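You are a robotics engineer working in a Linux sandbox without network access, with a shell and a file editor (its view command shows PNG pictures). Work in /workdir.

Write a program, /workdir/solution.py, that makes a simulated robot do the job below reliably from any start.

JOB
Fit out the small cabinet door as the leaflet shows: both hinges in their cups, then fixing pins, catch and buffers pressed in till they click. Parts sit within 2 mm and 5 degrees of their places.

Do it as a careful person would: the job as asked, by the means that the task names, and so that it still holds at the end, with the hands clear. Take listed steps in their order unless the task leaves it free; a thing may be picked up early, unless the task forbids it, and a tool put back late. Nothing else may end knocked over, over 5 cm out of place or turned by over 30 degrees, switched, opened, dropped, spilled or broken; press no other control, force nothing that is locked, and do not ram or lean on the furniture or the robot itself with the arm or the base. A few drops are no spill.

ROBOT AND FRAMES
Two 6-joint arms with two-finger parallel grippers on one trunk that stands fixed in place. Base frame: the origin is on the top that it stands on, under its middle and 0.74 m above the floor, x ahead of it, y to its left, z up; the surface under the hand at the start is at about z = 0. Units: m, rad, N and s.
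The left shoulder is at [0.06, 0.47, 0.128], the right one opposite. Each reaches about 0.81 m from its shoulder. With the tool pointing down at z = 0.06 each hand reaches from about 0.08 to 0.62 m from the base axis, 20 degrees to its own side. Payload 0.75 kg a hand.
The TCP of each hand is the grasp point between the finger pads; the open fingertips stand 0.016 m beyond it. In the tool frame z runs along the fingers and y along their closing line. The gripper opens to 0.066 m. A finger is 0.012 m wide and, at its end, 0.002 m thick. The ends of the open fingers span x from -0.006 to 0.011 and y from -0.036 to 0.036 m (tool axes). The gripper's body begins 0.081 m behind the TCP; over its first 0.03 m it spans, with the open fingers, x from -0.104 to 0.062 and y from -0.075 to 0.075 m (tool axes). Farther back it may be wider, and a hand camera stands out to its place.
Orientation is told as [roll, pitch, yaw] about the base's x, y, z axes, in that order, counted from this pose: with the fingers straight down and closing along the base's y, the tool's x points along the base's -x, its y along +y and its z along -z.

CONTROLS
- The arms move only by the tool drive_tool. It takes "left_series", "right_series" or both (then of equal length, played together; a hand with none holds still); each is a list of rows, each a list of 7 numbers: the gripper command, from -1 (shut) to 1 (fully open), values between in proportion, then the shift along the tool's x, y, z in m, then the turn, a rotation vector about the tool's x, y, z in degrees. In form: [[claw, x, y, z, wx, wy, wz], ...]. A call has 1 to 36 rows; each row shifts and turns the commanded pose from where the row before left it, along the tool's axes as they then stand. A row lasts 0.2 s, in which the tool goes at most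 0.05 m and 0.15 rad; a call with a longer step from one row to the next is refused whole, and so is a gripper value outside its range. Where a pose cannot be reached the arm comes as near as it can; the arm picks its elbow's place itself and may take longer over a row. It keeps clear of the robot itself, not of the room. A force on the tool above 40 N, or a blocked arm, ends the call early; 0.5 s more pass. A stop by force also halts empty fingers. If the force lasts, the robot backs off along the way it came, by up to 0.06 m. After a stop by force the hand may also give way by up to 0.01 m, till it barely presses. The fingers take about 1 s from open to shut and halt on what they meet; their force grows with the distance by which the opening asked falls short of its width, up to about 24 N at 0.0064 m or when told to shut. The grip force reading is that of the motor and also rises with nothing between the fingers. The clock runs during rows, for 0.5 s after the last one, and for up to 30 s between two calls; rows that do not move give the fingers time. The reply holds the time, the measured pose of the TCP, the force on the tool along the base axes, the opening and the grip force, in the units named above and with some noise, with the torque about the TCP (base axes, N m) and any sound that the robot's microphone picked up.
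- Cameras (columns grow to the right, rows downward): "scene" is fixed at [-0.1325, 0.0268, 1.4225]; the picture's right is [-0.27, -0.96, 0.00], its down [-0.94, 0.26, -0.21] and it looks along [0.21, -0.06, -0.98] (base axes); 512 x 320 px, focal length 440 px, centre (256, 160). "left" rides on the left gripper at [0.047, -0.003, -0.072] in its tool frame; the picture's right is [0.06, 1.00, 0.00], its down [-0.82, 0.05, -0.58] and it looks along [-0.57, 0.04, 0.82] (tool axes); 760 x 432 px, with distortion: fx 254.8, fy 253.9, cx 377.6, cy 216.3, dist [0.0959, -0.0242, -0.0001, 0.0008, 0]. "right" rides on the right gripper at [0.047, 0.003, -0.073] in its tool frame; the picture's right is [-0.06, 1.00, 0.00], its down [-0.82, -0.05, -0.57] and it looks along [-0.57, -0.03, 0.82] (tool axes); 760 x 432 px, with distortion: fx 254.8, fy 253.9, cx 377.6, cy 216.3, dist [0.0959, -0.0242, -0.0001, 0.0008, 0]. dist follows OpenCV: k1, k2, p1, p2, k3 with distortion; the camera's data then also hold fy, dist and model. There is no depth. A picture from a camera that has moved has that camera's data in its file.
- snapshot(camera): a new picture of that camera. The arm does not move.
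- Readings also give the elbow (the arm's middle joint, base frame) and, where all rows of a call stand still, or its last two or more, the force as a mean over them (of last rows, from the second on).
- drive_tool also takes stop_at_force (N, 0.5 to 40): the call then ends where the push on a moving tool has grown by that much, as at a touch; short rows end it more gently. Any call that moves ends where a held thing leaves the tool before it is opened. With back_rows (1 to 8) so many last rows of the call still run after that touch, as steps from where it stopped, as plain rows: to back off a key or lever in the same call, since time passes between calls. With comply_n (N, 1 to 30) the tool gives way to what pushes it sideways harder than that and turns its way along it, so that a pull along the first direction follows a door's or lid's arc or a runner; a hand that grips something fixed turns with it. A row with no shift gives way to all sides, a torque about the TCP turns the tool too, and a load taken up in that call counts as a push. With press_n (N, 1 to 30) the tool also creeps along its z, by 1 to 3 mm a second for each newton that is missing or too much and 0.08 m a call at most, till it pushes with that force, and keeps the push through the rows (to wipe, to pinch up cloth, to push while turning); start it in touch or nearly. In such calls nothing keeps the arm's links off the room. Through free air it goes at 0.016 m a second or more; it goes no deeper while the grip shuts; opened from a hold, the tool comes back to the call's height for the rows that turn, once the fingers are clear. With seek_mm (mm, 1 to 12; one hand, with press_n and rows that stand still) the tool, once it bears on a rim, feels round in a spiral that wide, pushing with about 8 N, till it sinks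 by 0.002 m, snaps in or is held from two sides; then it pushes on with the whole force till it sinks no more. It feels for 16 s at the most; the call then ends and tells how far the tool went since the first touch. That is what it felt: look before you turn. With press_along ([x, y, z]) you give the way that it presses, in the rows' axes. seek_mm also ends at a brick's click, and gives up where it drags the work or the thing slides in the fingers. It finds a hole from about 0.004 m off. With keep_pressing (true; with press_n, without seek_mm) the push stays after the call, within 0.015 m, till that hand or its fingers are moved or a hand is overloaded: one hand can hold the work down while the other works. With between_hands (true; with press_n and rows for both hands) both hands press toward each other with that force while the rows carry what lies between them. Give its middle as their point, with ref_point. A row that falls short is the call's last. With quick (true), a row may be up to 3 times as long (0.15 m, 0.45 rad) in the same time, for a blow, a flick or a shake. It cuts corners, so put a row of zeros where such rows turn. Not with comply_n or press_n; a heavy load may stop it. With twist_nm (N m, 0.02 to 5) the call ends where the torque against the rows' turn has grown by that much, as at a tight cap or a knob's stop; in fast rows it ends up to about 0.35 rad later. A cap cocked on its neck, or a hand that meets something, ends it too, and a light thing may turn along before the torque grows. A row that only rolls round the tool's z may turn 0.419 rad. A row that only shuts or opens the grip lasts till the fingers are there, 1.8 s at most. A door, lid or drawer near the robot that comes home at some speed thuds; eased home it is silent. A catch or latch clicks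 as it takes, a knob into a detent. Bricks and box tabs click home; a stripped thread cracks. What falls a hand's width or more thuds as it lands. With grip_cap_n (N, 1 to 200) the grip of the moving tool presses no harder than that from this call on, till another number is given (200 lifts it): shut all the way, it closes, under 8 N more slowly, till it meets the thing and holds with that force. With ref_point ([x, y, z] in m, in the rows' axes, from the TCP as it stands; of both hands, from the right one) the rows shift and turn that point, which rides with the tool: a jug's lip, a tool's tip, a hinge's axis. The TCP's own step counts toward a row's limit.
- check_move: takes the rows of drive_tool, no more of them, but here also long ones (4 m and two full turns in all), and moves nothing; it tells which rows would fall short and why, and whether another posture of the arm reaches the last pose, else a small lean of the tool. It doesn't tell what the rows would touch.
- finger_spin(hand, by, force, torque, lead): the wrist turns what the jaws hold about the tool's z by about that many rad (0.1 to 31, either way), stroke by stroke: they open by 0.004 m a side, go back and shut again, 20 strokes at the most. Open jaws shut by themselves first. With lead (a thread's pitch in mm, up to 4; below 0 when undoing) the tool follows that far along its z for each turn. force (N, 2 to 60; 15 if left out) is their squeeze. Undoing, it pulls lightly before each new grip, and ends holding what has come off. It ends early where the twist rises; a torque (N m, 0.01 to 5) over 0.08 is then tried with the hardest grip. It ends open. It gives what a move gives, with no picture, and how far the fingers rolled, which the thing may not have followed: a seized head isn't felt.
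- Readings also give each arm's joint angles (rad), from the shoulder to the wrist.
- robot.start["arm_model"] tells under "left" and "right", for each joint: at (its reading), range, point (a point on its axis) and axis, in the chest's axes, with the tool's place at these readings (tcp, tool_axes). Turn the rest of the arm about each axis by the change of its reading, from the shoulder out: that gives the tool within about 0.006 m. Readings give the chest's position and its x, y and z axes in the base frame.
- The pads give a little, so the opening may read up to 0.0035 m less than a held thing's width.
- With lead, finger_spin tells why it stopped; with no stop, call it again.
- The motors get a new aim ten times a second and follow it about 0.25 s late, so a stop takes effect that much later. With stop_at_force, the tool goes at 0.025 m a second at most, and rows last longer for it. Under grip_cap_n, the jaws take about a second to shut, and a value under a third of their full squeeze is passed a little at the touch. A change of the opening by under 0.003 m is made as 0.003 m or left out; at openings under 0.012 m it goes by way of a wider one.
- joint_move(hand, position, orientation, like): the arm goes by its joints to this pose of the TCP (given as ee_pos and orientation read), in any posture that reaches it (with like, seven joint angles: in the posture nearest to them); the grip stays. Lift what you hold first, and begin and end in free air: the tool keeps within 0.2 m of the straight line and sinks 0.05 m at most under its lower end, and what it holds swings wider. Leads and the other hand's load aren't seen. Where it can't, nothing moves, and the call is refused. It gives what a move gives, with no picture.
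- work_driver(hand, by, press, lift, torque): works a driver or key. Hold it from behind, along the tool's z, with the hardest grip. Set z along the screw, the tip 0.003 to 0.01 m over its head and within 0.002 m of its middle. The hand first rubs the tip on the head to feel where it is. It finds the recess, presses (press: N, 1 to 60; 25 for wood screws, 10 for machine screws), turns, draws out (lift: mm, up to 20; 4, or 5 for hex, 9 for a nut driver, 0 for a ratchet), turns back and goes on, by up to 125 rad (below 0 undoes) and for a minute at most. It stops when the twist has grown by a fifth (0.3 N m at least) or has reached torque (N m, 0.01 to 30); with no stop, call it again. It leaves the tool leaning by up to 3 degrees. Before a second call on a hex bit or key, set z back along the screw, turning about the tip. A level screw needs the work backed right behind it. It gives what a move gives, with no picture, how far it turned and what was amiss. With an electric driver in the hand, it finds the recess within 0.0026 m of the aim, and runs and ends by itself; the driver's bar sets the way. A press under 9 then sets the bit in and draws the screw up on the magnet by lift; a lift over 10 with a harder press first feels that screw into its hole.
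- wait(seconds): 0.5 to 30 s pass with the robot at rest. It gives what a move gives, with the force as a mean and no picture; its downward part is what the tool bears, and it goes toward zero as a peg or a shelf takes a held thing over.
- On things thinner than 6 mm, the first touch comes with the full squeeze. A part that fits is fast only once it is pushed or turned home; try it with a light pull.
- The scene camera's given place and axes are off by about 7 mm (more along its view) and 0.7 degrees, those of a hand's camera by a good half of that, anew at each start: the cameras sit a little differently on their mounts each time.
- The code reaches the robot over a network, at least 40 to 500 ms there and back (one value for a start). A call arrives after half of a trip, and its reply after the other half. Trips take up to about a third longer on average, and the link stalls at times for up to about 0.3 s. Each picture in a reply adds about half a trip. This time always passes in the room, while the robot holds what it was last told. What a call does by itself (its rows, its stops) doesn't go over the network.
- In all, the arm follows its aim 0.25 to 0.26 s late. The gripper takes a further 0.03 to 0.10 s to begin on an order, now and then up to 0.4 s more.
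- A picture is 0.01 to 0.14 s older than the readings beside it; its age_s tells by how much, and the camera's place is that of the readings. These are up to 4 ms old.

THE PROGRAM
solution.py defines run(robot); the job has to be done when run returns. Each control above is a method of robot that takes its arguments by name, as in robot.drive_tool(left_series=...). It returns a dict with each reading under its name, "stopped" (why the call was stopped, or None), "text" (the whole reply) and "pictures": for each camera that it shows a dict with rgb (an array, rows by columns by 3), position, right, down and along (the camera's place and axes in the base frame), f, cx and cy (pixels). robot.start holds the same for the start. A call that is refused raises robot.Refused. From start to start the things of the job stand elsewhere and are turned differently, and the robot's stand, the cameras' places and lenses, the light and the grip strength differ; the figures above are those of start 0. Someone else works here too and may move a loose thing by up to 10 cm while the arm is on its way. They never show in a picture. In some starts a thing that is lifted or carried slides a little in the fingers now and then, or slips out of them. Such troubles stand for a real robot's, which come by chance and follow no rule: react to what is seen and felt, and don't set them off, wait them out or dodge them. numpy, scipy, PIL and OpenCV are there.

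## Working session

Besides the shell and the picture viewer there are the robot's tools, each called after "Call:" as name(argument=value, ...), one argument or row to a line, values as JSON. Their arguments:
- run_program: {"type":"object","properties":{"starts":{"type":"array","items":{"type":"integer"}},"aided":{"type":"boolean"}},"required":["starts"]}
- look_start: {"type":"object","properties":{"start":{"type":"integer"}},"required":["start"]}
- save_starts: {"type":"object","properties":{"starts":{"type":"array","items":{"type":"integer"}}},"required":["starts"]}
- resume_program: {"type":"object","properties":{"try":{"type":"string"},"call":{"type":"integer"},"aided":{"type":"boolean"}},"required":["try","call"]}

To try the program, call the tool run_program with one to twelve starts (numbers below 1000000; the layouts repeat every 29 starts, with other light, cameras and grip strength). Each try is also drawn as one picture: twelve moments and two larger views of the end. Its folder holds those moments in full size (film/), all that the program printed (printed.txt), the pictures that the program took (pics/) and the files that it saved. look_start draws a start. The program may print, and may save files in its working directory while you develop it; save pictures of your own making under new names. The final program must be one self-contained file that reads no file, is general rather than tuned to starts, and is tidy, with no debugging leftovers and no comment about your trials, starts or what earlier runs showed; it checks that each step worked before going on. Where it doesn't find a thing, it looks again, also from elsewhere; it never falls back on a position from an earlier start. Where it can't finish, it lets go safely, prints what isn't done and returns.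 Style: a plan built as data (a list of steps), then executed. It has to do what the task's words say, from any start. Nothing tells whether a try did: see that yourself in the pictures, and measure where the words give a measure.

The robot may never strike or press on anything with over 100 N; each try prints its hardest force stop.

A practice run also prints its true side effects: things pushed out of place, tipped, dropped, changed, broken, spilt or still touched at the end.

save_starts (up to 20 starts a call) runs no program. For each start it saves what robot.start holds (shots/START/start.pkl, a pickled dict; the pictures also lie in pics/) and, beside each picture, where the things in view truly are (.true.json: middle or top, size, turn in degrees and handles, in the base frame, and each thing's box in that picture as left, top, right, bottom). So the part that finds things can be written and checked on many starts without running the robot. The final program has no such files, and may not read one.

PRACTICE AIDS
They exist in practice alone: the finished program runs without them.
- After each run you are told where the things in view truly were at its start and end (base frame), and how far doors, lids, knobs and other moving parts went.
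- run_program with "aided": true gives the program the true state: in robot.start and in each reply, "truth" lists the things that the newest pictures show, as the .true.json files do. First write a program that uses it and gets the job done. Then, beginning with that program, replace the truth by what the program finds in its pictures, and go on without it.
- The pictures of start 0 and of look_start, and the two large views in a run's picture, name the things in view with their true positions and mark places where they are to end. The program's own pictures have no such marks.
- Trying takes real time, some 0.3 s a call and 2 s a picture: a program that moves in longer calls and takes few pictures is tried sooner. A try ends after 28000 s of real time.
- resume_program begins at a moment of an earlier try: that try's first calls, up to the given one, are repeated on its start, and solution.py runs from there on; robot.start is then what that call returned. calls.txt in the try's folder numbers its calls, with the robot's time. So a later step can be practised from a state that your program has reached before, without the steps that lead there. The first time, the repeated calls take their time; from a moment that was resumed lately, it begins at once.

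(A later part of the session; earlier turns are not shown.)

```bash
cd /workdir && cat src/10_geometry.py src/20_arm.py
```

```text
"""Fits out the small cabinet door: both hinges, then the fixing pins, the catch and the buffers.

The hands first calibrate themselves on the door and look over the table. Each step of the plan then takes a part,
lays it on the door so that it can be gripped for fitting, sets it into its hole and presses it home. A step counts
as done once its click was heard or, for a hinge, once it is felt and seen in its cup.
"""
import copy
import itertools
import re
from dataclasses import dataclass, replace
from functools import cache, cached_property

import cv2
import numpy as np
from scipy import ndimage
from scipy.spatial.transform import Rotation

MM = 1e-3
DEG = np.pi / 180
X, Y, UP = np.eye(3)


class Trouble(Exception):
    """A step did not work out; the caller may look again and retry."""


SETBACKS = (Trouble, ValueError, cv2.error)     # a picture that cannot be worked out is one, too


# ---------------------------------------------------------------- geometry

def rot(vector):
    return cv2.Rodrigues(np.asarray(vector, float))[0]


def rotvec(matrix):
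    return Rotation.from_matrix(matrix).as_rotvec()


def unit(vector):
    return vector / (np.linalg.norm(vector, axis=-1, keepdims=True) + 1e-12)


def wrap(angle):
    return (angle + np.pi) % (2 * np.pi) - np.pi


def heading(angle):
    return np.array([np.cos(angle), np.sin(angle), 0.0])


def bearing(vector):
    return np.arctan2(vector[1], vector[0])


def frame(position=(0, 0, 0), axes=np.eye(3)):
    pose = np.eye(4)
    pose[:3, :3], pose[:3, 3] = axes, position
    return pose


def inverse(pose):
    return frame(-pose[:3, :3].T @ pose[:3, 3], pose[:3, :3].T)


def carry(pose, points):
    """Points given in the pose's own axes, expressed in its parent's."""
    return np.asarray(points) @ pose[:3, :3].T + pose[:3, 3]


def nudged(pose, twist):
    """The pose shifted by twist[:3] and turned about itself by twist[3:]."""
    return frame(pose[:3, 3] + twist[:3], rot(twist[3:]) @ pose[:3, :3])


def shifted(pose, shift):
    return frame(pose[:3, 3] + shift, pose[:3, :3])


def twist_between(first, second):
    return np.r_[second[:3, 3] - first[:3, 3], rotvec(second[:3, :3] @ first[:3, :3].T)]


def tool_axes(azimuth, lean=0.0, side=0.0):
    """Fingers down, the hand's camera facing the azimuth; lean swings the fingers that way."""
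    return rot(UP * azimuth) @ rot(X * side) @ rot(Y * (np.pi - lean))


def gradient(function, size, step=1e-5):
    """A vector function's value at zero and its Jacobian there."""
    value = function(np.zeros(size))
    return value, np.stack([(function(d) - value) / step for d in np.eye(size) * step], -1)


def ramp(values, zero, one):
    return np.clip((values - zero) / (one - zero), 0, 1)


def leeway(shift, rise, tilt, turn):
    """How far a pose may be off: sideways and up in mm, in tilt and turn in degrees."""
    return np.diag([shift * MM, shift * MM, rise * MM, tilt * DEG, tilt * DEG, turn * DEG])


def block(xs, ys, zs):
    """The corners of a box given in millimetres."""
    return np.array(list(itertools.product(xs, ys, zs))) * MM


def turned(profile, x=0.0, y=0.0, count=20):
    """Points on an upright round body with a profile of (radius, height), all in millimetres."""
    return np.array([[x, y, height] + radius * heading(2 * np.pi * k / count)
                     for radius, height in profile for k in range(count)]) * MM


def box_distance(points, boxes):
    """How far each point is from the nearest of some upright boxes, each given by two corners; below 0 inside."""
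    beyond = np.maximum(boxes[:, 0] - points[:, None], points[:, None] - boxes[:, 1])
    return np.min(np.linalg.norm(np.maximum(beyond, 0), axis=2) + np.minimum(beyond.max(axis=2), 0), axis=1)


# ---------------------------------------------------------------- the arm

ROWS_A_CALL = 36
WAIST_LIMIT = 1.325                 # farther inward the arm meets the robot's body
SAG = np.array([0, 3.2, 2.2, 0, 0, 0]) * 1e-3                # rad per N m of own weight
GIVE = np.array([3.2, 6.3, 3.2, 25, 25, 25]) * 1e-3          # rad per N m of a push
STICTION = np.array([2.6, 17.5, 5.8, 2.8, 2.8, 2.0]) * 1e-3  # rad of command lost to friction
JERK = np.array([1.6, 1.8, 2.4, 2.8, 2.8, 3.5]) * 1e-3       # rad by which a small move scatters
# Spread of the calibration: base pose, joint zeros, joint flex, camera mount.
CALIBRATION_SPREAD = np.r_[[10 * MM] * 2, 3 * MM, [0.5 * DEG] * 2, 2 * DEG,
                           [1.0 * DEG] * 3, [3.0 * DEG] * 2, 4.0 * DEG,
                           [0.001] * 2, 0.01, [5 * MM] * 3, [0.5 * DEG] * 3]


class Kinematics:
    """Closed-form model of one arm, with a calibration from read joints to the true pose."""

    def __init__(self, start, side):
        model = start["arm_model"][side]
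        points = np.array(model["point"]) + start["chest position"]
        upper = points[3] - points[1]
        self.shoulder = points[1]
        self.upper = np.linalg.norm(upper)
        self.fore = np.linalg.norm(points[5] - points[3])
        self.hand = np.linalg.norm(np.array(model["tcp"]) - model["point"][5])
        forward = np.cross(model["axis"][1], UP)
        self.crook = np.arctan2(upper @ forward, upper[2]) - model["at"][1]
        self.limits = np.array(model["range"])[[0, 1, 3, 4, 5, 6]] + [0.06, -0.06]
        self.limits[0] = -WAIST_LIMIT, WAIST_LIMIT
        self.calibration = np.zeros(len(CALIBRATION_SPREAD))

    def links(self, q):
        """Elbow, wrist and tool pose of the ideal arm."""
        waist = rot(UP * q[0])
        fore = waist @ rot(Y * (q[1] + q[2]))
        elbow = self.shoulder + self.upper * waist @ rot(Y * (q[1] + self.crook))[:, 2]
        wrist = elbow + self.fore * fore[:, 2]
        axes = fore @ rot(UP * q[3]) @ rot(Y * q[4]) @ rot(UP * q[5])
        return elbow, wrist, frame(wrist + self.hand * axes[:, 2], axes)

    def ideal_pose(self, q):
        return self.links(q)[2]

    def ideal_joints(self, pose):
        """Joints of the ideal arm for a tool pose, elbow up; at full stretch where it is too far."""
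        wrist = pose[:3, 3] - self.hand * pose[:3, 2] - self.shoulder
        span = np.linalg.norm(wrist)
        bend = np.arccos(np.clip((span ** 2 - self.upper ** 2 - self.fore ** 2) / (2 * self.upper * self.fore), -1, 1))
        upper = (np.arctan2(np.hypot(*wrist[:2]), wrist[2])
                 - np.arctan2(self.fore * np.sin(bend), self.upper + self.fore * np.cos(bend)))
        waist = bearing(wrist)
        rest = (rot(UP * waist) @ rot(Y * (upper + bend))).T @ pose[:3, :3]
        return np.array([waist, upper - self.crook, bend + self.crook, bearing(rest[:, 2]),
                         np.arccos(np.clip(rest[2, 2], -1, 1)), np.arctan2(rest[2, 1], -rest[2, 0])])

    def weight(self, q):
        """Rough torque of the arm's own weight on each pitch joint, N m."""
        upper = self.upper * np.sin(q[1] + self.crook)
        fore = self.fore * np.sin(q[1] + q[2])
        hand = 0.09 * np.sin(q[1] + q[2] + q[4] * np.cos(q[3]))
        wrist = 7.8 * hand
        elbow = wrist + 11.5 * fore
        return np.array([0, elbow + 20.7 * upper, elbow, 0, wrist, 0])

    def joint_errors(self, q, calibration):
        flex = np.zeros(6)
        flex[[1, 2, 4]] = calibration[12:15]
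        return calibration[6:12] + flex * self.weight(q)

    def base_error(self, calibration):
        return nudged(frame(self.shoulder), calibration[:6]) @ frame(-self.shoulder)

    def true_pose(self, q, calibration=None):
        calibration = self.calibration if calibration is None else calibration
        return self.base_error(calibration) @ self.ideal_pose(q + self.joint_errors(q, calibration))

    def joints_for(self, pose):
        """Read joints that put the tool at a true pose."""
        q = self.ideal_joints(inverse(self.base_error(self.calibration)) @ pose)
        q = q - self.joint_errors(q - self.calibration[6:12], self.calibration)
        return np.r_[q[:5], wrap(q[5])]

    def slack(self, q):
        """How far the joints keep from their ends, from full stretch and from a straight wrist."""
        return min(np.min(q - self.limits[:, 0]), np.min(self.limits[:, 1] - q),
                   q[2] - self.crook - 0.25, q[4] - 0.15, 2.2 - abs(q[3]))


class Arm(Kinematics):
    """Moves one arm in true poses, making up for sag and joint friction."""

    def __init__(self, robot, side):
        super().__init__(robot.start, side)
        self.robot, self.side = robot, side
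        self.outward = 1 if side == "left" else -1
        self.opening = OPENING          # as asked for
        self.held = None                # the part in its fingers, in the tool's axes
        self.grasp = None               # that part's pose when the fingers closed
        self.clicks = 0                 # how many it has heard
        self.stiction = STICTION.copy()
        self.play = np.zeros(6)         # where each joint stands within its friction, -1 to 1
        self.drift = np.eye(4)          # what the last picture found beyond the calibration
        self.sightings = []
        self.white = np.ones(3)         # the colour that its camera gives to white
        self.take(robot.start)
        self.given_mount = inverse(self.ideal_pose(self.q)) @ camera_pose(robot.start["pictures"][side])

    def take(self, reply):
        """Keep the readings of a reply."""
        self.reply = reply
        axes = Rotation.from_euler("xyz", reply[self.side + "_orientation"]).as_matrix()
        self.q = self.ideal_joints(frame(reply[self.side + "_ee_pos"], axes @ np.diag([-1, 1, -1])))
        self.width = reply[self.side + "_grip_width"]
        self.force = np.array(reply[self.side + "_wrist_force"])

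    @property
    def pose(self):
        return self.drift @ self.true_pose(self.q)

    @property
    def claw(self):
        return float(np.clip(2 * self.opening / OPENING - 1, -1, 1))

    def mount(self, calibration=None):
        """The camera's pose in the tool's axes."""
        calibration = self.calibration if calibration is None else calibration
        return nudged(self.given_mount, calibration[15:21])

    def joints_at(self, pose):
        q = self.joints_for(inverse(self.drift) @ pose)
        if self.slack(q) < -0.03:
            raise Trouble(f"the {self.side} arm cannot reach there")
        return q

    def friction(self, q):
        loaded = np.ones(6)
        loaded[1] = 0.45 + 0.55 * abs(self.weight(q)[1]) / 7.0
        return self.stiction * loaded

    def command_for(self, q, play):
        return q - SAG * self.weight(q) + self.friction(q) * play

    def rows_through(self, commands):
        poses = [self.ideal_pose(c) for c in commands]
        steps = [inverse(a) @ b for a, b in zip(poses, poses[1:])]
        return [np.r_[self.claw, step[:3, 3], rotvec(step[:3, :3]) / DEG].round(7).tolist() for step in steps]

    def row_shares(self, path):
        """Each step of a way through joint positions, as a share of the longest row that the robot takes."""
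        steps = np.array([twist_between(a, b) for a, b in itertools.pairwise(map(self.ideal_pose, path))])
        return np.maximum(np.linalg.norm(steps[:, :3], axis=1) / 0.05, np.linalg.norm(steps[:, 3:], axis=1) / 0.15)

    def in_rows(self, path):
        """A way through joint positions, in even steps that each suit one row."""
        marks = np.r_[0, np.cumsum(self.row_shares(path) / 0.62 + 1e-6)]
        at = np.linspace(0, marks[-1], int(marks[-1]) + 2)[1:]
        return list(np.stack([np.interp(at, marks, column) for column in np.transpose(path)], -1))

    def joint_line(self, start, goal):
        return self.in_rows(np.linspace(start, goal, 12))

    def drive(self, commands, **options):
        """Play the steps from each commanded joint position to the next; False where that ended early or fell short."""
        steps = zip(commands, commands[1:], self.row_shares(commands))
        rows = self.rows_through([commands[0], *(between for first, second, share in steps
                                                 for between in np.linspace(first, second, 2 + int(share / 0.9))[1:])])
        for first in range(0, len(rows), ROWS_A_CALL):
            try:
                self.take(self.robot.drive_tool(**{self.side + "_series": rows[first:first + ROWS_A_CALL]}, **options))
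            except self.robot.Refused as refusal:
                raise Trouble(f"a move of the {self.side} arm was refused: {refusal}") from refusal
            self.clicks += bool(re.search(r"heard:.*(snap|click)", self.reply["text"]))
            if self.reply["stopped"] or "out of reach" in self.reply["text"]:
                return False
        return True

    def commands_along(self, path):
        """What to command for a way from here through joint positions, and the joints' play at its end."""
        play, marks = 0.4 * self.play, self.q
        commands = [self.command_for(self.q, self.play)]
        for index, q in enumerate(path):
            ahead = path[min(index + 1, len(path) - 1)] - marks
            play = np.where(np.abs(ahead) > 0.0007, np.sign(ahead), play)
            marks = np.where(np.abs(q - marks) > 0.0007, q, marks)
            commands.append(self.command_for(q, play))
        return commands, play

    def follow(self, path, **options):
        """Go through a list of joint positions, one row for each, and learn from the lag how the joints stick."""
        start, before = self.q, self.play
        commands, play = self.commands_along(path)
        done = self.drive(commands, **options)
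        lag = (commands[-1] - self.command_for(self.q, 0)) / self.friction(self.q)
        if not done:
            self.play = 0.5 * play
        elif np.abs(path[-1] - start).max() > 0.08:
            self.play = play
        else:
            driven = np.abs(play) == 1
            stuck = driven & ((self.q - start) * play < 0.001)
            self.play = np.clip(np.where(driven, 0.6 * lag + 0.4 * play, lag), -2, 2)
            self.play = np.where(stuck, 0.85 * play, self.play)
            turning = driven & (play * before < 0)
            self.stiction *= np.where(turning, 1 + 0.2 * np.clip(lag * play - 1, -0.4, 0.4), 1)
            self.stiction = np.clip(self.stiction, 0.5 * STICTION, 1.8 * STICTION)
        return done

    def objections(self, path):
        """Where the robot, with its fingers as they are, finds a way out of reach or too near to itself.

        Gives whether it does so anywhere, and whether at the way's end.
        """
        commands = self.commands_along(path)[0]
        rows = self.rows_through(commands[:-2:1 + len(commands) // 30] + commands[-2:])
        try:
            text = self.robot.check_move(**{self.side + "_series": rows})["text"]
        except self.robot.Refused:
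            return True, False
        short = re.search(r"would fall short: row ([\d, ]+)", text)
        return bool(short), bool(short) and int(short[1].split(",")[-1]) >= len(rows) - 1

    def slide(self, goal, pace=0.015, **options):
        """Take the tool to a true pose along a straight line."""
        start = self.pose
        twist = twist_between(start, goal)
        count = int(max(np.linalg.norm(twist[:3]) / pace, np.linalg.norm(twist[3:]) / 0.08)) + 1
        path = [self.joints_at(nudged(start, twist * (k + 1) / count)) for k in range(count)]
        return self.follow(path, **options)

    def settle(self, goal, point=(0, 0, 0.012), within=0.6 * MM, tries=8):
        """Correct in free air till a point of the tool is where the goal pose puts it.

        The joints move in small jerks, so each correction uses as few of them as it can.
        Gives the distance that is left.
        """
        def miss(change):
            pose = self.drift @ self.true_pose(self.q + change)
            return np.r_[(carry(pose, point) - carry(goal, point)) * [1, 1, 0.7],
                         0.025 * twist_between(goal, pose)[3:]]

        for attempt in range(tries + 1):
            error, slope = gradient(miss, 6)
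            left = np.linalg.norm(error)
            if left < within * (1 + attempt / tries / 2) or attempt == tries:
                return left
            options = []
            for chosen in list(itertools.product((0, 1), repeat=6))[1:]:
                change = -np.linalg.lstsq(slope * chosen, error, rcond=None)[0] * chosen
                change = np.sign(change) * np.maximum(np.abs(change), 0.7 * JERK)
                scatter = np.sum((slope * chosen * JERK) ** 2)
                options.append((np.sum((error + slope @ change) ** 2) + 0.6 * scatter, change))
            change = min(options, key=lambda option: option[0])[1]
            steps = 2 + int(np.abs(change).max() / 0.04)
            self.follow([self.q + change * min(k + 1, steps) / steps for k in range(steps + 1)])

    def slope_at(self, point):
        """How a point of the tool shifts and turns with each joint."""
        tip = self.pose @ frame(point)
        return gradient(lambda d: twist_between(tip, self.drift @ self.true_pose(self.q + d) @ frame(point)), 6)[1]

    def push(self, point, most):
        """Push straight down with a point of the tool, harder step by step, till a click or that force.

        Each joint is commanded ahead by what it yields, so the point does not wander. Gives where it got to.
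        """
        start, clicks = carry(self.pose, point), self.clicks
        command = self.command_for(self.q, self.play)
        for _ in range(22):
            moved, slope = carry(self.pose, point) - start, self.slope_at(point)
            change = np.linalg.solve(slope, np.r_[-0.6 * moved[:2], np.zeros(4)]) - 3.0 * GIVE * slope[2]
            done = self.drive(np.linspace(command, command + change, 3))
            command = command + change
            if not done or self.clicks > clicks or self.force[2] > most or moved[2] < -0.016:
                break
        reached, self.play = carry(self.pose, point), np.zeros(6)
        if done:
            self.drive(np.linspace(command, self.command_for(self.q, 0), 4))
        return reached

    def ease_off(self):
        """Take back a downward push without lifting the tool."""
        for _ in range(2):
            if self.force[2] > 3.5:
                self.drive(np.linspace(self.q, self.q + (self.force[2] - 2) * GIVE * self.slope_at(np.zeros(3))[2], 3))
                self.play = np.clip(self.play, -0.8, 0.8)

    def open_to(self, width):
        self.opening = width
        return self.drive([self.q, self.q])

    def snapshot(self):
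        """A picture, placed where the calibration expects the camera."""
        picture = self.robot.snapshot(camera=self.side)["pictures"][self.side]
        q = self.ideal_joints(camera_pose(picture) @ inverse(self.given_mount))
        return View(picture, self.true_pose(q) @ self.mount(), q, self.mount(), self.width, self.white)

    def learn(self, view, information):
        """Add a camera pose that was measured on the door to the calibration."""
        doubt = np.linalg.inv(information + np.eye(6)) + leeway(0.3, 0.3, 0.07, 0.07) ** 2
        self.sightings.append((view.q, view.pose, np.linalg.cholesky(np.linalg.inv(doubt)).T))
        self.calibrate()

    def calibrate(self):
        """Fit the calibration to all camera poses measured on the door so far."""
        def misses(calibration):
            mount = self.mount(calibration)
            return np.array([root @ twist_between(seen, self.true_pose(q, calibration) @ mount)
                             for q, seen, root in self.sightings])

        for _ in range(3):
            miss, slope = gradient(lambda d: misses(self.calibration + d), len(self.calibration), 1e-6)
            trust = 1 / (1 + np.sum(miss ** 2, axis=1) / max(20, 3 * np.median(np.sum(miss ** 2, axis=1))))
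            normal = np.einsum("n,nij,nik->jk", trust, slope, slope) + np.diag(CALIBRATION_SPREAD ** -2)
            pull = np.einsum("n,nij,ni->j", trust, slope, miss) + self.calibration / CALIBRATION_SPREAD ** 2
            self.calibration = self.calibration - np.linalg.solve(normal, pull)
```

```bash
cd /workdir && cat src/30_view.py src/40_door.py src/80_eyes.py
```

```text
# ---------------------------------------------------------------- pictures

OPENING = 0.066
# A finger's sections from its base to its tip in the tool's axes, mm: z, x from and to, inner and outer face.
FINGER = np.array([(-81, -24, 22, 3, 24), (-55, -24, 31, 3, 24), (-47, -22, 29, 3, 23),
                   (-35, -18, 21, 3, 20), (16, -2.5, 8.5, 0, 1.5)])


@cache
def shut_finger(depths, across):
    sections = [[np.interp(z, FINGER[:, 0], column) for column in FINGER.T] for z in depths]
    return np.array([(x, y, z) for z, first, last, *faces in sections
                     for x in np.linspace(first, last, across) for y in faces]) * MM


def finger_points(width, side, depths, across=2):
    """Points on both faces of a finger at the given tool z (mm)."""
    return (shut_finger(depths, across) + Y * width / 2) * [1, side, 1]


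def camera_pose(picture):
    left, _, right = np.linalg.svd(np.array([picture["right"], picture["down"], picture["along"]]).T)
    return frame(picture["position"], left @ right)


class View:
    """A hand camera's picture with the pose that it was taken from."""

    def __init__(self, picture, pose, q, mount, width, white=(1, 1, 1)):
        self.rgb = (picture["rgb"] / white).astype(np.float32)
        self.focal = np.array([picture["f"], picture.get("fy", picture["f"])])
        self.centre = np.array([picture["cx"], picture["cy"]])
        self.distortion = np.array(picture.get("dist", np.zeros(5)), float)
        self.pose, self.q, self.mount, self.width = pose, q, mount, width

    def project(self, points, pose=None):
        """Pixels of points; those that the lens cannot see land far outside the picture."""
        pose = self.pose if pose is None else pose
        local = (points - pose[:3, 3]) @ pose[:3, :3]
        depth = np.maximum(local[..., 2], 0.005)
        x, y = local[..., 0] / depth, local[..., 1] / depth
        spread = np.minimum(x * x + y * y, 3.0)
        k1, k2, p1, p2, k3 = self.distortion
        gain = 1 + spread * (k1 + spread * (k2 + spread * k3))
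        bent = np.stack([x * gain + 2 * p1 * x * y + p2 * (spread + 2 * x * x),
                         y * gain + 2 * p2 * x * y + p1 * (spread + 2 * y * y)], -1)
        return bent * self.focal + self.centre

    def on_level(self, pixel, height):
        """Where the ray through a pixel meets a horizontal plane."""
        matrix = np.array([[self.focal[0], 0, self.centre[0]], [0, self.focal[1], self.centre[1]], [0, 0, 1]])
        flat = cv2.undistortPoints(np.array([[pixel]], float), matrix, self.distortion)[0, 0]
        ray = self.pose[:3, :3] @ np.r_[flat, 1]
        return self.pose[:3, 3] + ray * (height - self.pose[2, 3]) / min(ray[2], -1e-3)

    def filled(self, outlines, grow=0):
        """A mask of the picture with these outlines filled in and grown by some pixels."""
        mask = np.zeros(self.rgb.shape[:2], np.uint8)
        for outline in outlines:
            cv2.fillPoly(mask, [np.int32(np.clip(outline, -4000, 4000) * 16)], 1, shift=4)
        return cv2.dilate(mask, np.ones((2 * grow + 1,) * 2)).astype(np.float32)

    def around(self, points):
        """The outline of a convex body, from those of its points that are in front of the camera."""
        ahead = points[(points - self.pose[:3, 3]) @ self.pose[:3, 2] > 0.01]
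        return cv2.convexHull(np.float32(self.project(ahead))) if len(ahead) else np.zeros((1, 1, 2))

    @cached_property
    def free(self):
        """1 where the hand's own fingers do not hide the scene."""
        sections = [self.project(finger_points(self.width, side, depths), self.mount)
                    for side in (1, -1) for depths in ((16, -35), (-35, -47, -55, -81))]
        return 1 - self.filled([cv2.convexHull(np.float32(section)) for section in sections], 3)

    @cached_property
    def light(self):
        return cv2.GaussianBlur(self.rgb.mean(axis=2), (0, 0), 0.6)

    @cached_property
    def crispness(self):
        """High on the edges of things, low on soft shadows."""
        shade = np.log(self.light + 15)
        return np.abs(slopes(cv2.GaussianBlur(shade, (0, 0), 0.7) - cv2.GaussianBlur(shade, (0, 0), 2.5)))

    @cached_property
    def tints(self):
        red, green, blue = cv2.split(np.log(cv2.GaussianBlur(self.rgb, (0, 0), 1.0) + 6))
        return red - blue, red + blue - 2 * green

    @property
    def warmth(self):
        """High on all wood, near zero on grey things."""
        return self.tints[0]

    @property
    def redness(self):
        """Near zero on the table, above it on the catch, below it on the yellow racks."""
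        return self.tints[1]


def sample(image, pixels, outside=np.nan):
    """Interpolated image values at an array of pixels."""
    flat = np.reshape(pixels, (-1, 2)).astype(np.float32)
    padded = np.resize(flat, (len(flat) // 1000 + 1, 1000, 2))
    values = cv2.remap(image, padded[..., 0], padded[..., 1], cv2.INTER_LINEAR, borderValue=(outside,) * 4)
    return values.reshape(-1, *image.shape[2:])[:len(flat)].reshape(np.shape(pixels)[:-1] + image.shape[2:])


def slopes(image):
    """An image's gradient, as complex numbers."""
    return (cv2.Sobel(image, -1, 1, 0) + 1j * cv2.Sobel(image, -1, 0, 1)) / 8


def morphed(image, operation, width):
    return cv2.morphologyEx(np.float32(image), operation, np.ones((width, width)))


def convex_patches(mask, smallest):
    """A mask with its small patches left out and the others filled to their convex outlines."""
    filled = np.zeros(mask.shape, np.uint8)
    for contour in cv2.findContours(np.uint8(mask), cv2.RETR_EXTERNAL, cv2.CHAIN_APPROX_SIMPLE)[0]:
        if cv2.contourArea(contour) >= smallest:
            cv2.fillPoly(filled, [cv2.convexHull(contour)], 1)
    return filled > 0


def saturation(rgb):
    return np.ptp(rgb, axis=-1) / (rgb.max(axis=-1) + 8)


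def colour_cast(rgb, share):
    """The camera's colour for white, from that share of some pixels which is the palest without being burnt out."""
    rgb = np.reshape(rgb, (-1, 3))
    rgb = rgb[(rgb.max(axis=1) < 250) & (rgb.min(axis=1) > 60) & (saturation(rgb) < 0.24)]
    if len(rgb) < 10:
        return np.ones(3)
    pale = rgb[rgb.min(axis=1) >= np.quantile(rgb.min(axis=1), 1 - share)]
    return np.median(pale / pale.mean(axis=1, keepdims=True), axis=0)


# ---------------------------------------------------------------- the door
# Its axes: origin in the middle of its top face, x toward the hinge edge, z up.

DOOR_HALF = np.array([0.105, 0.150])
DOOR_TOP = 0.018
CUPS = [np.array([0.0826, y, 0]) for y in (0.090, -0.090)]
PIN_HOLES = [np.array([0.0716, y, 0]) for y in (0.116, 0.064, -0.116, -0.064)]
CATCH_HOLES = [np.array([-0.0816, y, 0]) for y in (0.016, -0.016)]
BUFFER_HOLES = [np.array([-0.0876, y, 0]) for y in (0.130, -0.130)]


def door_outline():
    """Points on the top face's edges and hole rims, with normals that lead off the face."""
    points, normals = [], []
    for along, across in ((0, 1), (1, 0)):
        for sign, offset in itertools.product((1, -1), np.arange(0.004, 2 * DOOR_HALF[along], 0.004)):
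            normals.append(sign * np.eye(3)[across])
            points.append(normals[-1] * DOOR_HALF[across] + np.eye(3)[along] * (offset - DOOR_HALF[along]))
    rims = ((CUPS, 0.0184, 32), (PIN_HOLES, 0.0039, 12), (CATCH_HOLES, 0.0034, 12), (BUFFER_HOLES, 0.0049, 12))
    for centres, radius, count in rims:
        for centre, angle in itertools.product(centres, np.arange(count) * 2 * np.pi / count):
            normals.append(-heading(angle))
            points.append(centre + radius * heading(angle))
    return np.array(points), np.array(normals)


DOOR_POINTS, DOOR_NORMALS = door_outline()
DOOR_RIM = np.concatenate([np.linspace(a, b, 20) for a, b in itertools.pairwise(
    np.array([(1, 1, 0), (-1, 1, 0), (-1, -1, 0), (1, -1, 0), (1, 1, 0)]) * np.r_[DOOR_HALF, 0])])


def from_rim(door, points):
    """How far points lie outside the door's outline."""
    return np.max(np.abs(carry(inverse(door), points)[..., :2]) - DOOR_HALF, axis=-1)


def rough_door(view):
    """The door's pose that best matches the pale patch on the wood, and the share that matches."""
    coloured = saturation(view.rgb) > 0.24
    pale = (~coloured & (view.rgb.min(axis=2) > 110)).astype(np.float32) - coloured
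    grid = np.stack(np.meshgrid(np.linspace(-1.2, 1.2, 18), np.linspace(-1.2, 1.2, 24), [0]), -1).reshape(-1, 3)
    sign = np.where(np.abs(grid).max(axis=1) < 1, 1.0, -1.0)
    grid[:, :2] *= DOOR_HALF
    best, best_score = None, -np.inf
    places = np.array(list(itertools.product(np.arange(0.2, 0.42, 0.006), np.arange(-0.16, 0.16, 0.006),
                                             [DOOR_TOP])))
    for yaw in np.arange(-15, 16, 3) * DEG:
        scores = sample(pale, view.project(places[:, None] + grid @ rot(UP * yaw).T), 0) @ sign / len(grid)
        if scores.max() > best_score:
            best, best_score = frame(places[scores.argmax()], rot(UP * yaw)), scores.max()
    return best, best_score


def door_edges(view, pose, points, normals, reach):
    """Near each projected point: the step from the white face to wood, its normal, and if found."""
    pixels = view.project(points, pose)
    along = view.project(points + np.cross(UP, normals) * MM, pose) - pixels
    across = unit(along[:, ::-1] * [1, -1])
    across *= np.sign(np.sum(across * (view.project(points + normals * MM, pose) - pixels), axis=1))[:, None]
    offsets = np.arange(-reach - 3, reach + 3.1, 0.5)
    profile = sample(view.rgb, pixels[:, None] + offsets[:, None] * across[:, None])
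    white, colour = profile.min(axis=2), saturation(profile)
    step = white[:, 4:-8] - white[:, 8:-4]
    plausible = ((colour[:, :-12] < 0.2) & (colour[:, 12:] > 0.27)
                 & (white[:, :-12] > 70) & (white[:, 12:] < 0.75 * white[:, :-12]))
    score = np.nan_to_num(np.where(plausible, step, 0))
    peak = np.clip(score.argmax(axis=1), 1, step.shape[1] - 2)
    rows = np.arange(len(points))
    before, top, after = (step[rows, peak + k] for k in (-1, 0, 1))
    found = (score[rows, peak] > 15) & (top >= before) & (top >= after)
    offset = offsets[6:-6][peak] + 0.25 * (before - after) / (before - 2 * top + after - 1e-6)
    return pixels + across * offset[:, None], across, found


def sight_door(view, door, shift, turn, hidden=()):
    """Measure the camera's pose on the door, given how far off it may be and the outlines that hide the door.

    Gives the pose, the information that the picture holds on it, and the number of edge points.
    """
    points, normals = carry(door, DOOR_POINTS), DOOR_NORMALS @ door[:3, :3].T
    shown = sample(view.free * (1 - view.filled(hidden, 4)), view.project(points), 1) > 0.5
    points, normals = points[shown], normals[shown]
    prior = np.diag(np.r_[[shift] * 3, [turn] * 3, 0.3] ** -2.0)
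    widest = np.clip(2.5 * view.focal[0] * (turn + shift / max(view.pose[2, 3], 0.08)), 4, 36)
    pose, bloom = view.pose, 0.0
    for reach in np.round(np.geomspace(widest, 2.5, int(2 + widest / 7))):
        edges, across, found = door_edges(view, pose, points, normals, reach)
        if found.sum() < 12:
            return view.pose, np.zeros((6, 6)), 0
        edges, across, seen = edges[found], across[found], points[found]
        for tolerance in reach / np.array([2, 3.5, 5, 6.5]):
            miss, slope = gradient(lambda d: np.sum((view.project(seen, nudged(pose, d[:6])) - edges) * across,
                                                    axis=1) + bloom + d[6], 7)
            trust = 1 / (1 + (miss / tolerance) ** 2) / max(0.4, tolerance) ** 2
            information = slope.T @ (slope * trust[:, None])
            strayed = np.r_[twist_between(view.pose, pose), bloom]
            step = -np.linalg.solve(information + prior, slope.T @ (trust * miss) + prior @ strayed)
            pose, bloom = nudged(pose, step[:6]), bloom + step[6]
    coupled = information[:6, 6]
    information = information[:6, :6] - np.outer(coupled, coupled) / (information[6, 6] + prior[6, 6])
    return pose, information, int(np.sum(np.abs(miss) < 0.7))


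# ---------------------------------------------------------------- moving and looking

# Poses from which the left hand sights the door to calibrate itself; the right one mirrors them.
# Each is a place, then azimuth, lean, side lean and roll in degrees.
CALIBRATION_POSES = [((0.25, 0.17, 0.22), 50, 0, 0, 0), ((0.27, 0.08, 0.13), 62, -12, 0, 0),
                     ((0.25, 0.04, 0.12), 60, 30, 0, 0), ((0.30, 0.05, 0.13), 60, 0, 0, -70),
                     ((0.24, 0.04, 0.13), 60, 10, -25, 40), ((0.30, 0.05, 0.13), 55, 10, 25, 0),
                     ((0.27, -0.02, 0.15), 60, 35, 0, 150), ((0.27, 0.02, 0.11), 60, 15, 0, -120)]
# Places that each hand looks at to survey its half of the table: distance from its shoulder, degrees inward.
SURVEY_PLACES = [(0.28, 5), (0.17, 15), (0.17, 80), (0.28, 45), (0.28, 85), (0.40, 82), (0.52, 76),
                 (0.40, 45), (0.50, 32), (0.52, 8), (0.40, 8)]
DOOR_WHITE = block(np.linspace(-70, 50, 7), np.linspace(-100, 100, 9), [0])


class Eyes:
    """Takes the hands around the bench and keeps track of what their cameras show."""

    def __init__(self, robot):
        self.arms = [Arm(robot, side) for side in ("left", "right")]
        self.bench = self.planner = None
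        self.surveys = 0

    def park(self, arm):
        """Take an arm to its own side, high over the table; from a tight place it first edges out."""
        goal = frame([0.30, arm.outward * 0.40, 0.23], tool_axes(-arm.outward * 10 * DEG))
        if np.linalg.norm(twist_between(goal, arm.pose)) < 0.1:
            return
        if self.bench is None:
            arm.follow(arm.joint_line(arm.q, arm.joints_at(goal)))
            return
        for _ in range(4):
            if self.move(arm, goal):
                return
            arm.slide(shifted(arm.pose, 0.025 * unit((goal - arm.pose)[:3, 3] + 0.2 * UP)))
        raise Trouble(f"the {arm.side} arm finds no way back")

    def move(self, arm, tool, opening=None, then=None):
        """Go to a pose, from which another can be reached; False where there is no such way."""
        opening = arm.opening if opening is None else opening
        goals = [arm.joints_for(pose) for pose in (tool, tool if then is None else then)]
        if min(map(arm.slack, goals)) < -0.02:
            return False
        width = arm.width if arm.held else min(opening, arm.width)
        for path in itertools.islice(self.planner.routes(arm, goals[0], width, arm.held), 0, 9, 3):
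            if opening < arm.opening - 0.003:
                arm.open_to(opening)
            anywhere, at_end = arm.objections(path + goals[1:])
            if at_end:
                return False
            if not anywhere:
                break
        else:
            return False
        arm.drift, arm.opening = np.eye(4), min(opening, arm.opening)
        arrived = arm.follow(path)
        off = np.linalg.norm((tool - arm.pose)[:3, 3])
        if not arrived and off > 0.015:
            raise Trouble(f"the {arm.side} arm was stopped on its way")
        if off > 0.005:
            arm.slide(tool)
        if opening > arm.opening:
            arm.open_to(opening)
            return then is None or not arm.objections(goals[1:])[0]
        return True

    def travel(self, arm, tool, opening=None, then=None):
        """Move one arm, with the other out of its way."""
        self.park(self.arms[arm is self.arms[0]])
        return self.move(arm, tool, opening, then)

    def calibrate(self):
        """Find the door, and from views of it how each arm and its camera differ from their readings."""
        for arm in self.arms:
            self.park(arm)
        door = None
        for arm in self.arms:
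            door = self.study_door(arm, door)
            self.park(arm)
            if len(arm.sightings) < 5:
                raise Trouble(f"the {arm.side} hand's camera cannot make out the door")
        self.bench = Bench(self.anchor(door), self.arms)
        self.planner = Planner(self.bench, self.arms)

    def study_door(self, arm, door):
        """Let one hand sight the door from many poses, again where that failed; gives the door's pose."""
        poses, whites = list(CALIBRATION_POSES), []
        for pose in 2 * poses:
            place, azimuth, lean, side, roll = pose
            axes = tool_axes(-arm.outward * azimuth * DEG, lean * DEG, arm.outward * side * DEG)
            tool = frame(np.array(place) * [1, arm.outward, 1], axes @ rot(UP * arm.outward * roll * DEG))
            if door is not None:
                tool = shifted(tool, (door[:3, 3] - X * 0.3) * [0.6, 0.5, 0])
            nearer = (arm.joints_for(shifted(tool, k * np.array([-3, 10 * arm.outward, 0]) * MM)) for k in range(12))
            goal = next((q for q in nearer if arm.slack(q) > 0.02), None)
            if pose not in poses or goal is None:
                continue
            arm.follow(arm.joint_line(arm.q, goal))
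            if not arm.sightings:
                arm.white = colour_cast(arm.snapshot().rgb * arm.white, 0.2)
            view = arm.snapshot()
            if not arm.sightings:
                seen, share = rough_door(view)
                if share < 0.4:
                    continue
                door = seen if door is None else door
                view.pose = door @ inverse(seen) @ view.pose
            doubt = (8 * MM, 2.5 * DEG) if len(arm.sightings) < 3 else (4 * MM, 1.5 * DEG)
            view.pose, information, count = sight_door(view, door, *doubt)
            if count > 50:
                poses.remove(pose)
                arm.learn(view, information)
                pixels = view.project(carry(door, DOOR_WHITE))
                whites += list(sample(view.rgb, pixels[sample(view.free, pixels, 0) == 1]) * arm.white)
        arm.white = colour_cast(np.array(whites), 1.0)
        return door

    def anchor(self, door):
        """Shift the door, and all that was measured on it, till the shoulders stand where they should."""
        told = np.array([arm.shoulder for arm in self.arms])
        found = told + [arm.calibration[:3] for arm in self.arms]
        turn = rot(UP * wrap(bearing(told[0] - told[1]) - bearing(found[0] - found[1])))
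        change = frame((told.mean(axis=0) - turn @ found.mean(axis=0)) * [1, 1, 0], turn)
        for arm in self.arms:
            arm.sightings = [(q, change @ seen, root) for q, seen, root in arm.sightings]
            arm.calibrate()
        return change @ door

    def look(self, arm):
        """A picture; where it shows the door, that tells more exactly where the hand is."""
        view = arm.snapshot()
        parts = self.bench.parts()
        if arm.held:
            parts.append(Part(arm.held.kind, arm.true_pose(view.q) @ arm.held.pose))
        hidden = [view.around(body) for part in parts for body in part.bodies]
        pose, _, count = sight_door(view, self.bench.door, 1.2 * MM, 0.25 * DEG, hidden)
        arm.drift = np.eye(4)
        if count >= 20 and from_rim(self.bench.door, arm.pose[:3, 3]) < 0.03:
            arm.drift, view.pose = pose @ inverse(view.pose), pose
        return view

    def look_at(self, place, distance, wish, arms):
        for _, arm, tool in self.planner.viewpoints(place, distance, arms, wish)[:12]:
            if self.travel(arm, tool, OPENING):
                return self.look(arm)
        return None

    def parts_in(self, sights, reach):
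        """The loose parts in some views, each within some reach of the place that it was taken of."""
        def search(view, near, kinds, known):
            def wanted(place):
                return (np.linalg.norm(place - near) < reach and unit(place - view.pose[:3, 3])[2] < -0.55
                        and self.bench.could_lie(place))

            view = copy.copy(view)
            bodies = self.bench.bodies() + [body for part in self.bench.fitted + known for body in part.bodies]
            view.free = view.free * (1 - view.filled([view.around(body) for body in bodies], 2))
            return find_parts(view, self.bench.door, wanted, filter(self.bench.missing, kinds))

        hinges = distinct(best_first([part for sight in sights for part in search(*sight, [HINGE], [])]))
        hinges = hinges[:self.bench.missing(HINGE)]
        return distinct(hinges + best_first([part for sight in sights
                                             for part in search(*sight, [CATCH, BUFFER, PIN], hinges)]))

    def survey(self):
        """Look over the whole table, each time from other places, and list the loose parts anew."""
        farther, around = [(0, 0), (0.05, 18), (-0.04, -10)][self.surveys % 3]
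        self.surveys += 1
        views = []
        for arm, (radius, angle) in itertools.product(self.arms, SURVEY_PLACES):
            outward = heading(-arm.outward * min(angle + around, 95) * DEG)
            place = arm.shoulder * [1, 1, 0] + (radius + farther) * outward
            view = self.look_at(place, 0.26, lambda _, axes, ray: ramp(-axes[:, 0] @ outward, 0.3, 1) * ray[2] ** 4,
                                [arm])
            if view:
                self.bench.add(view)
                views.append((view, place))
        self.bench.map_out()
        self.bench.loose = self.parts_in(views, 0.3)

    def close_view(self, part, unlike=None, back=0.0):
        """A look at a part, past what stands around it: from above or, given another view, from well beside that."""
        def wish(arm, axes, ray):
            handy = 1 - 0.2 * np.linalg.norm(arm.pose[:3, 3] - place) - 0.02 * np.linalg.norm(axes - arm.pose[:3, :3])
            sight = place - np.outer(np.linspace(0.012, 0.06, 13), ray)
            handy *= ramp(max(self.bench.from_low(sight, [part]).min(), 0), -0.0005, 0.006)
            if unlike is None:
                return handy * ray[2] ** 4
            apart = np.arccos(np.clip(ray @ unit(place - unlike.pose[:3, 3]), -1, 1))
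            return handy * ramp(apart, 10 * DEG, 35 * DEG) * ray[2] ** 2

        place = part.place
        for distance in (0.125, 0.165, 0.215):
            view = self.look_at(place, distance + back + 1.2 * part.kind.radius, wish, self.arms)
            if view:
                return view
        raise Trouble("no camera gets near enough")

    def inspect(self, part):
        """Look closely for a loose part where it was last seen, and around there; gives it as it lies now."""
        bench, kind = self.bench, part.kind
        for back in (0, 0.095, 0):
            view = self.close_view(part, back=back)
            found = self.parts_in([(view, part.place)], 0.16)
            unmoved = fit_part([view], kind, part.pose, leeway(1.5, 1, 3, 5), 6)
            if bench.level(part.place) and unmoved.match > 0.7:
                found = distinct(best_first([*found, replace(unmoved, match=0.9 * unmoved.match)]))
            seen = min((other for other in found if other.kind is kind), default=None,
                       key=lambda other: np.linalg.norm(other.place - part.place))
            bench.forget(part)
            bench.loose = distinct([other for other in found if other is seen or other.match > 0.7]
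                                   + bench.loose + found)
            if seen and not back and np.linalg.norm(seen.place - part.place) < 0.03:
                return self.measure(seen, view)
            if seen is None and back:
                break
            part = seen or part
        raise Trouble(f"the {kind.name} is not where it was seen")

    def measure(self, part, view):
        """Fix a loose part's pose; where it may lean or be tipped, that takes a second view."""
        kind, views = part.kind, [view]
        level = self.bench.level(part.place)
        if not level or part.match < 0.75 or kind is HINGE:
            views.append(self.close_view(part, unlike=view))
            under, yaw = part.place * [1, 1, 0] + UP * level, bearing(part.pose[:3, 1]) - np.pi / 2
            turns = (0, np.pi) if part.match < 0.75 and kind is not HINGE else (0,)
            guesses = [part.pose] + [kind.lying(under, yaw + turn, rest) for rest in kind.rests for turn in turns]
            fits = [fit_part(views, kind, guess, leeway(3, 4, 15, 8), 7) for guess in guesses]
            seen = max(fits, key=lambda fit: fit.match * kind.odds(kind.righted(fit.pose)))
            part.pose, part.match = kind.righted(seen.pose), seen.match
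        flat = levelled(part, level)
        if flat is not None:
            seen = fit_part(views, kind, flat, leeway(2, 0.1, 0.3, 6), 3)
            part.pose, part.match = seen.pose, seen.match
        if part.match < 0.35:
            self.bench.forget(part)
            raise Trouble(f"what looked like a {kind.name} is none")
        return part
```

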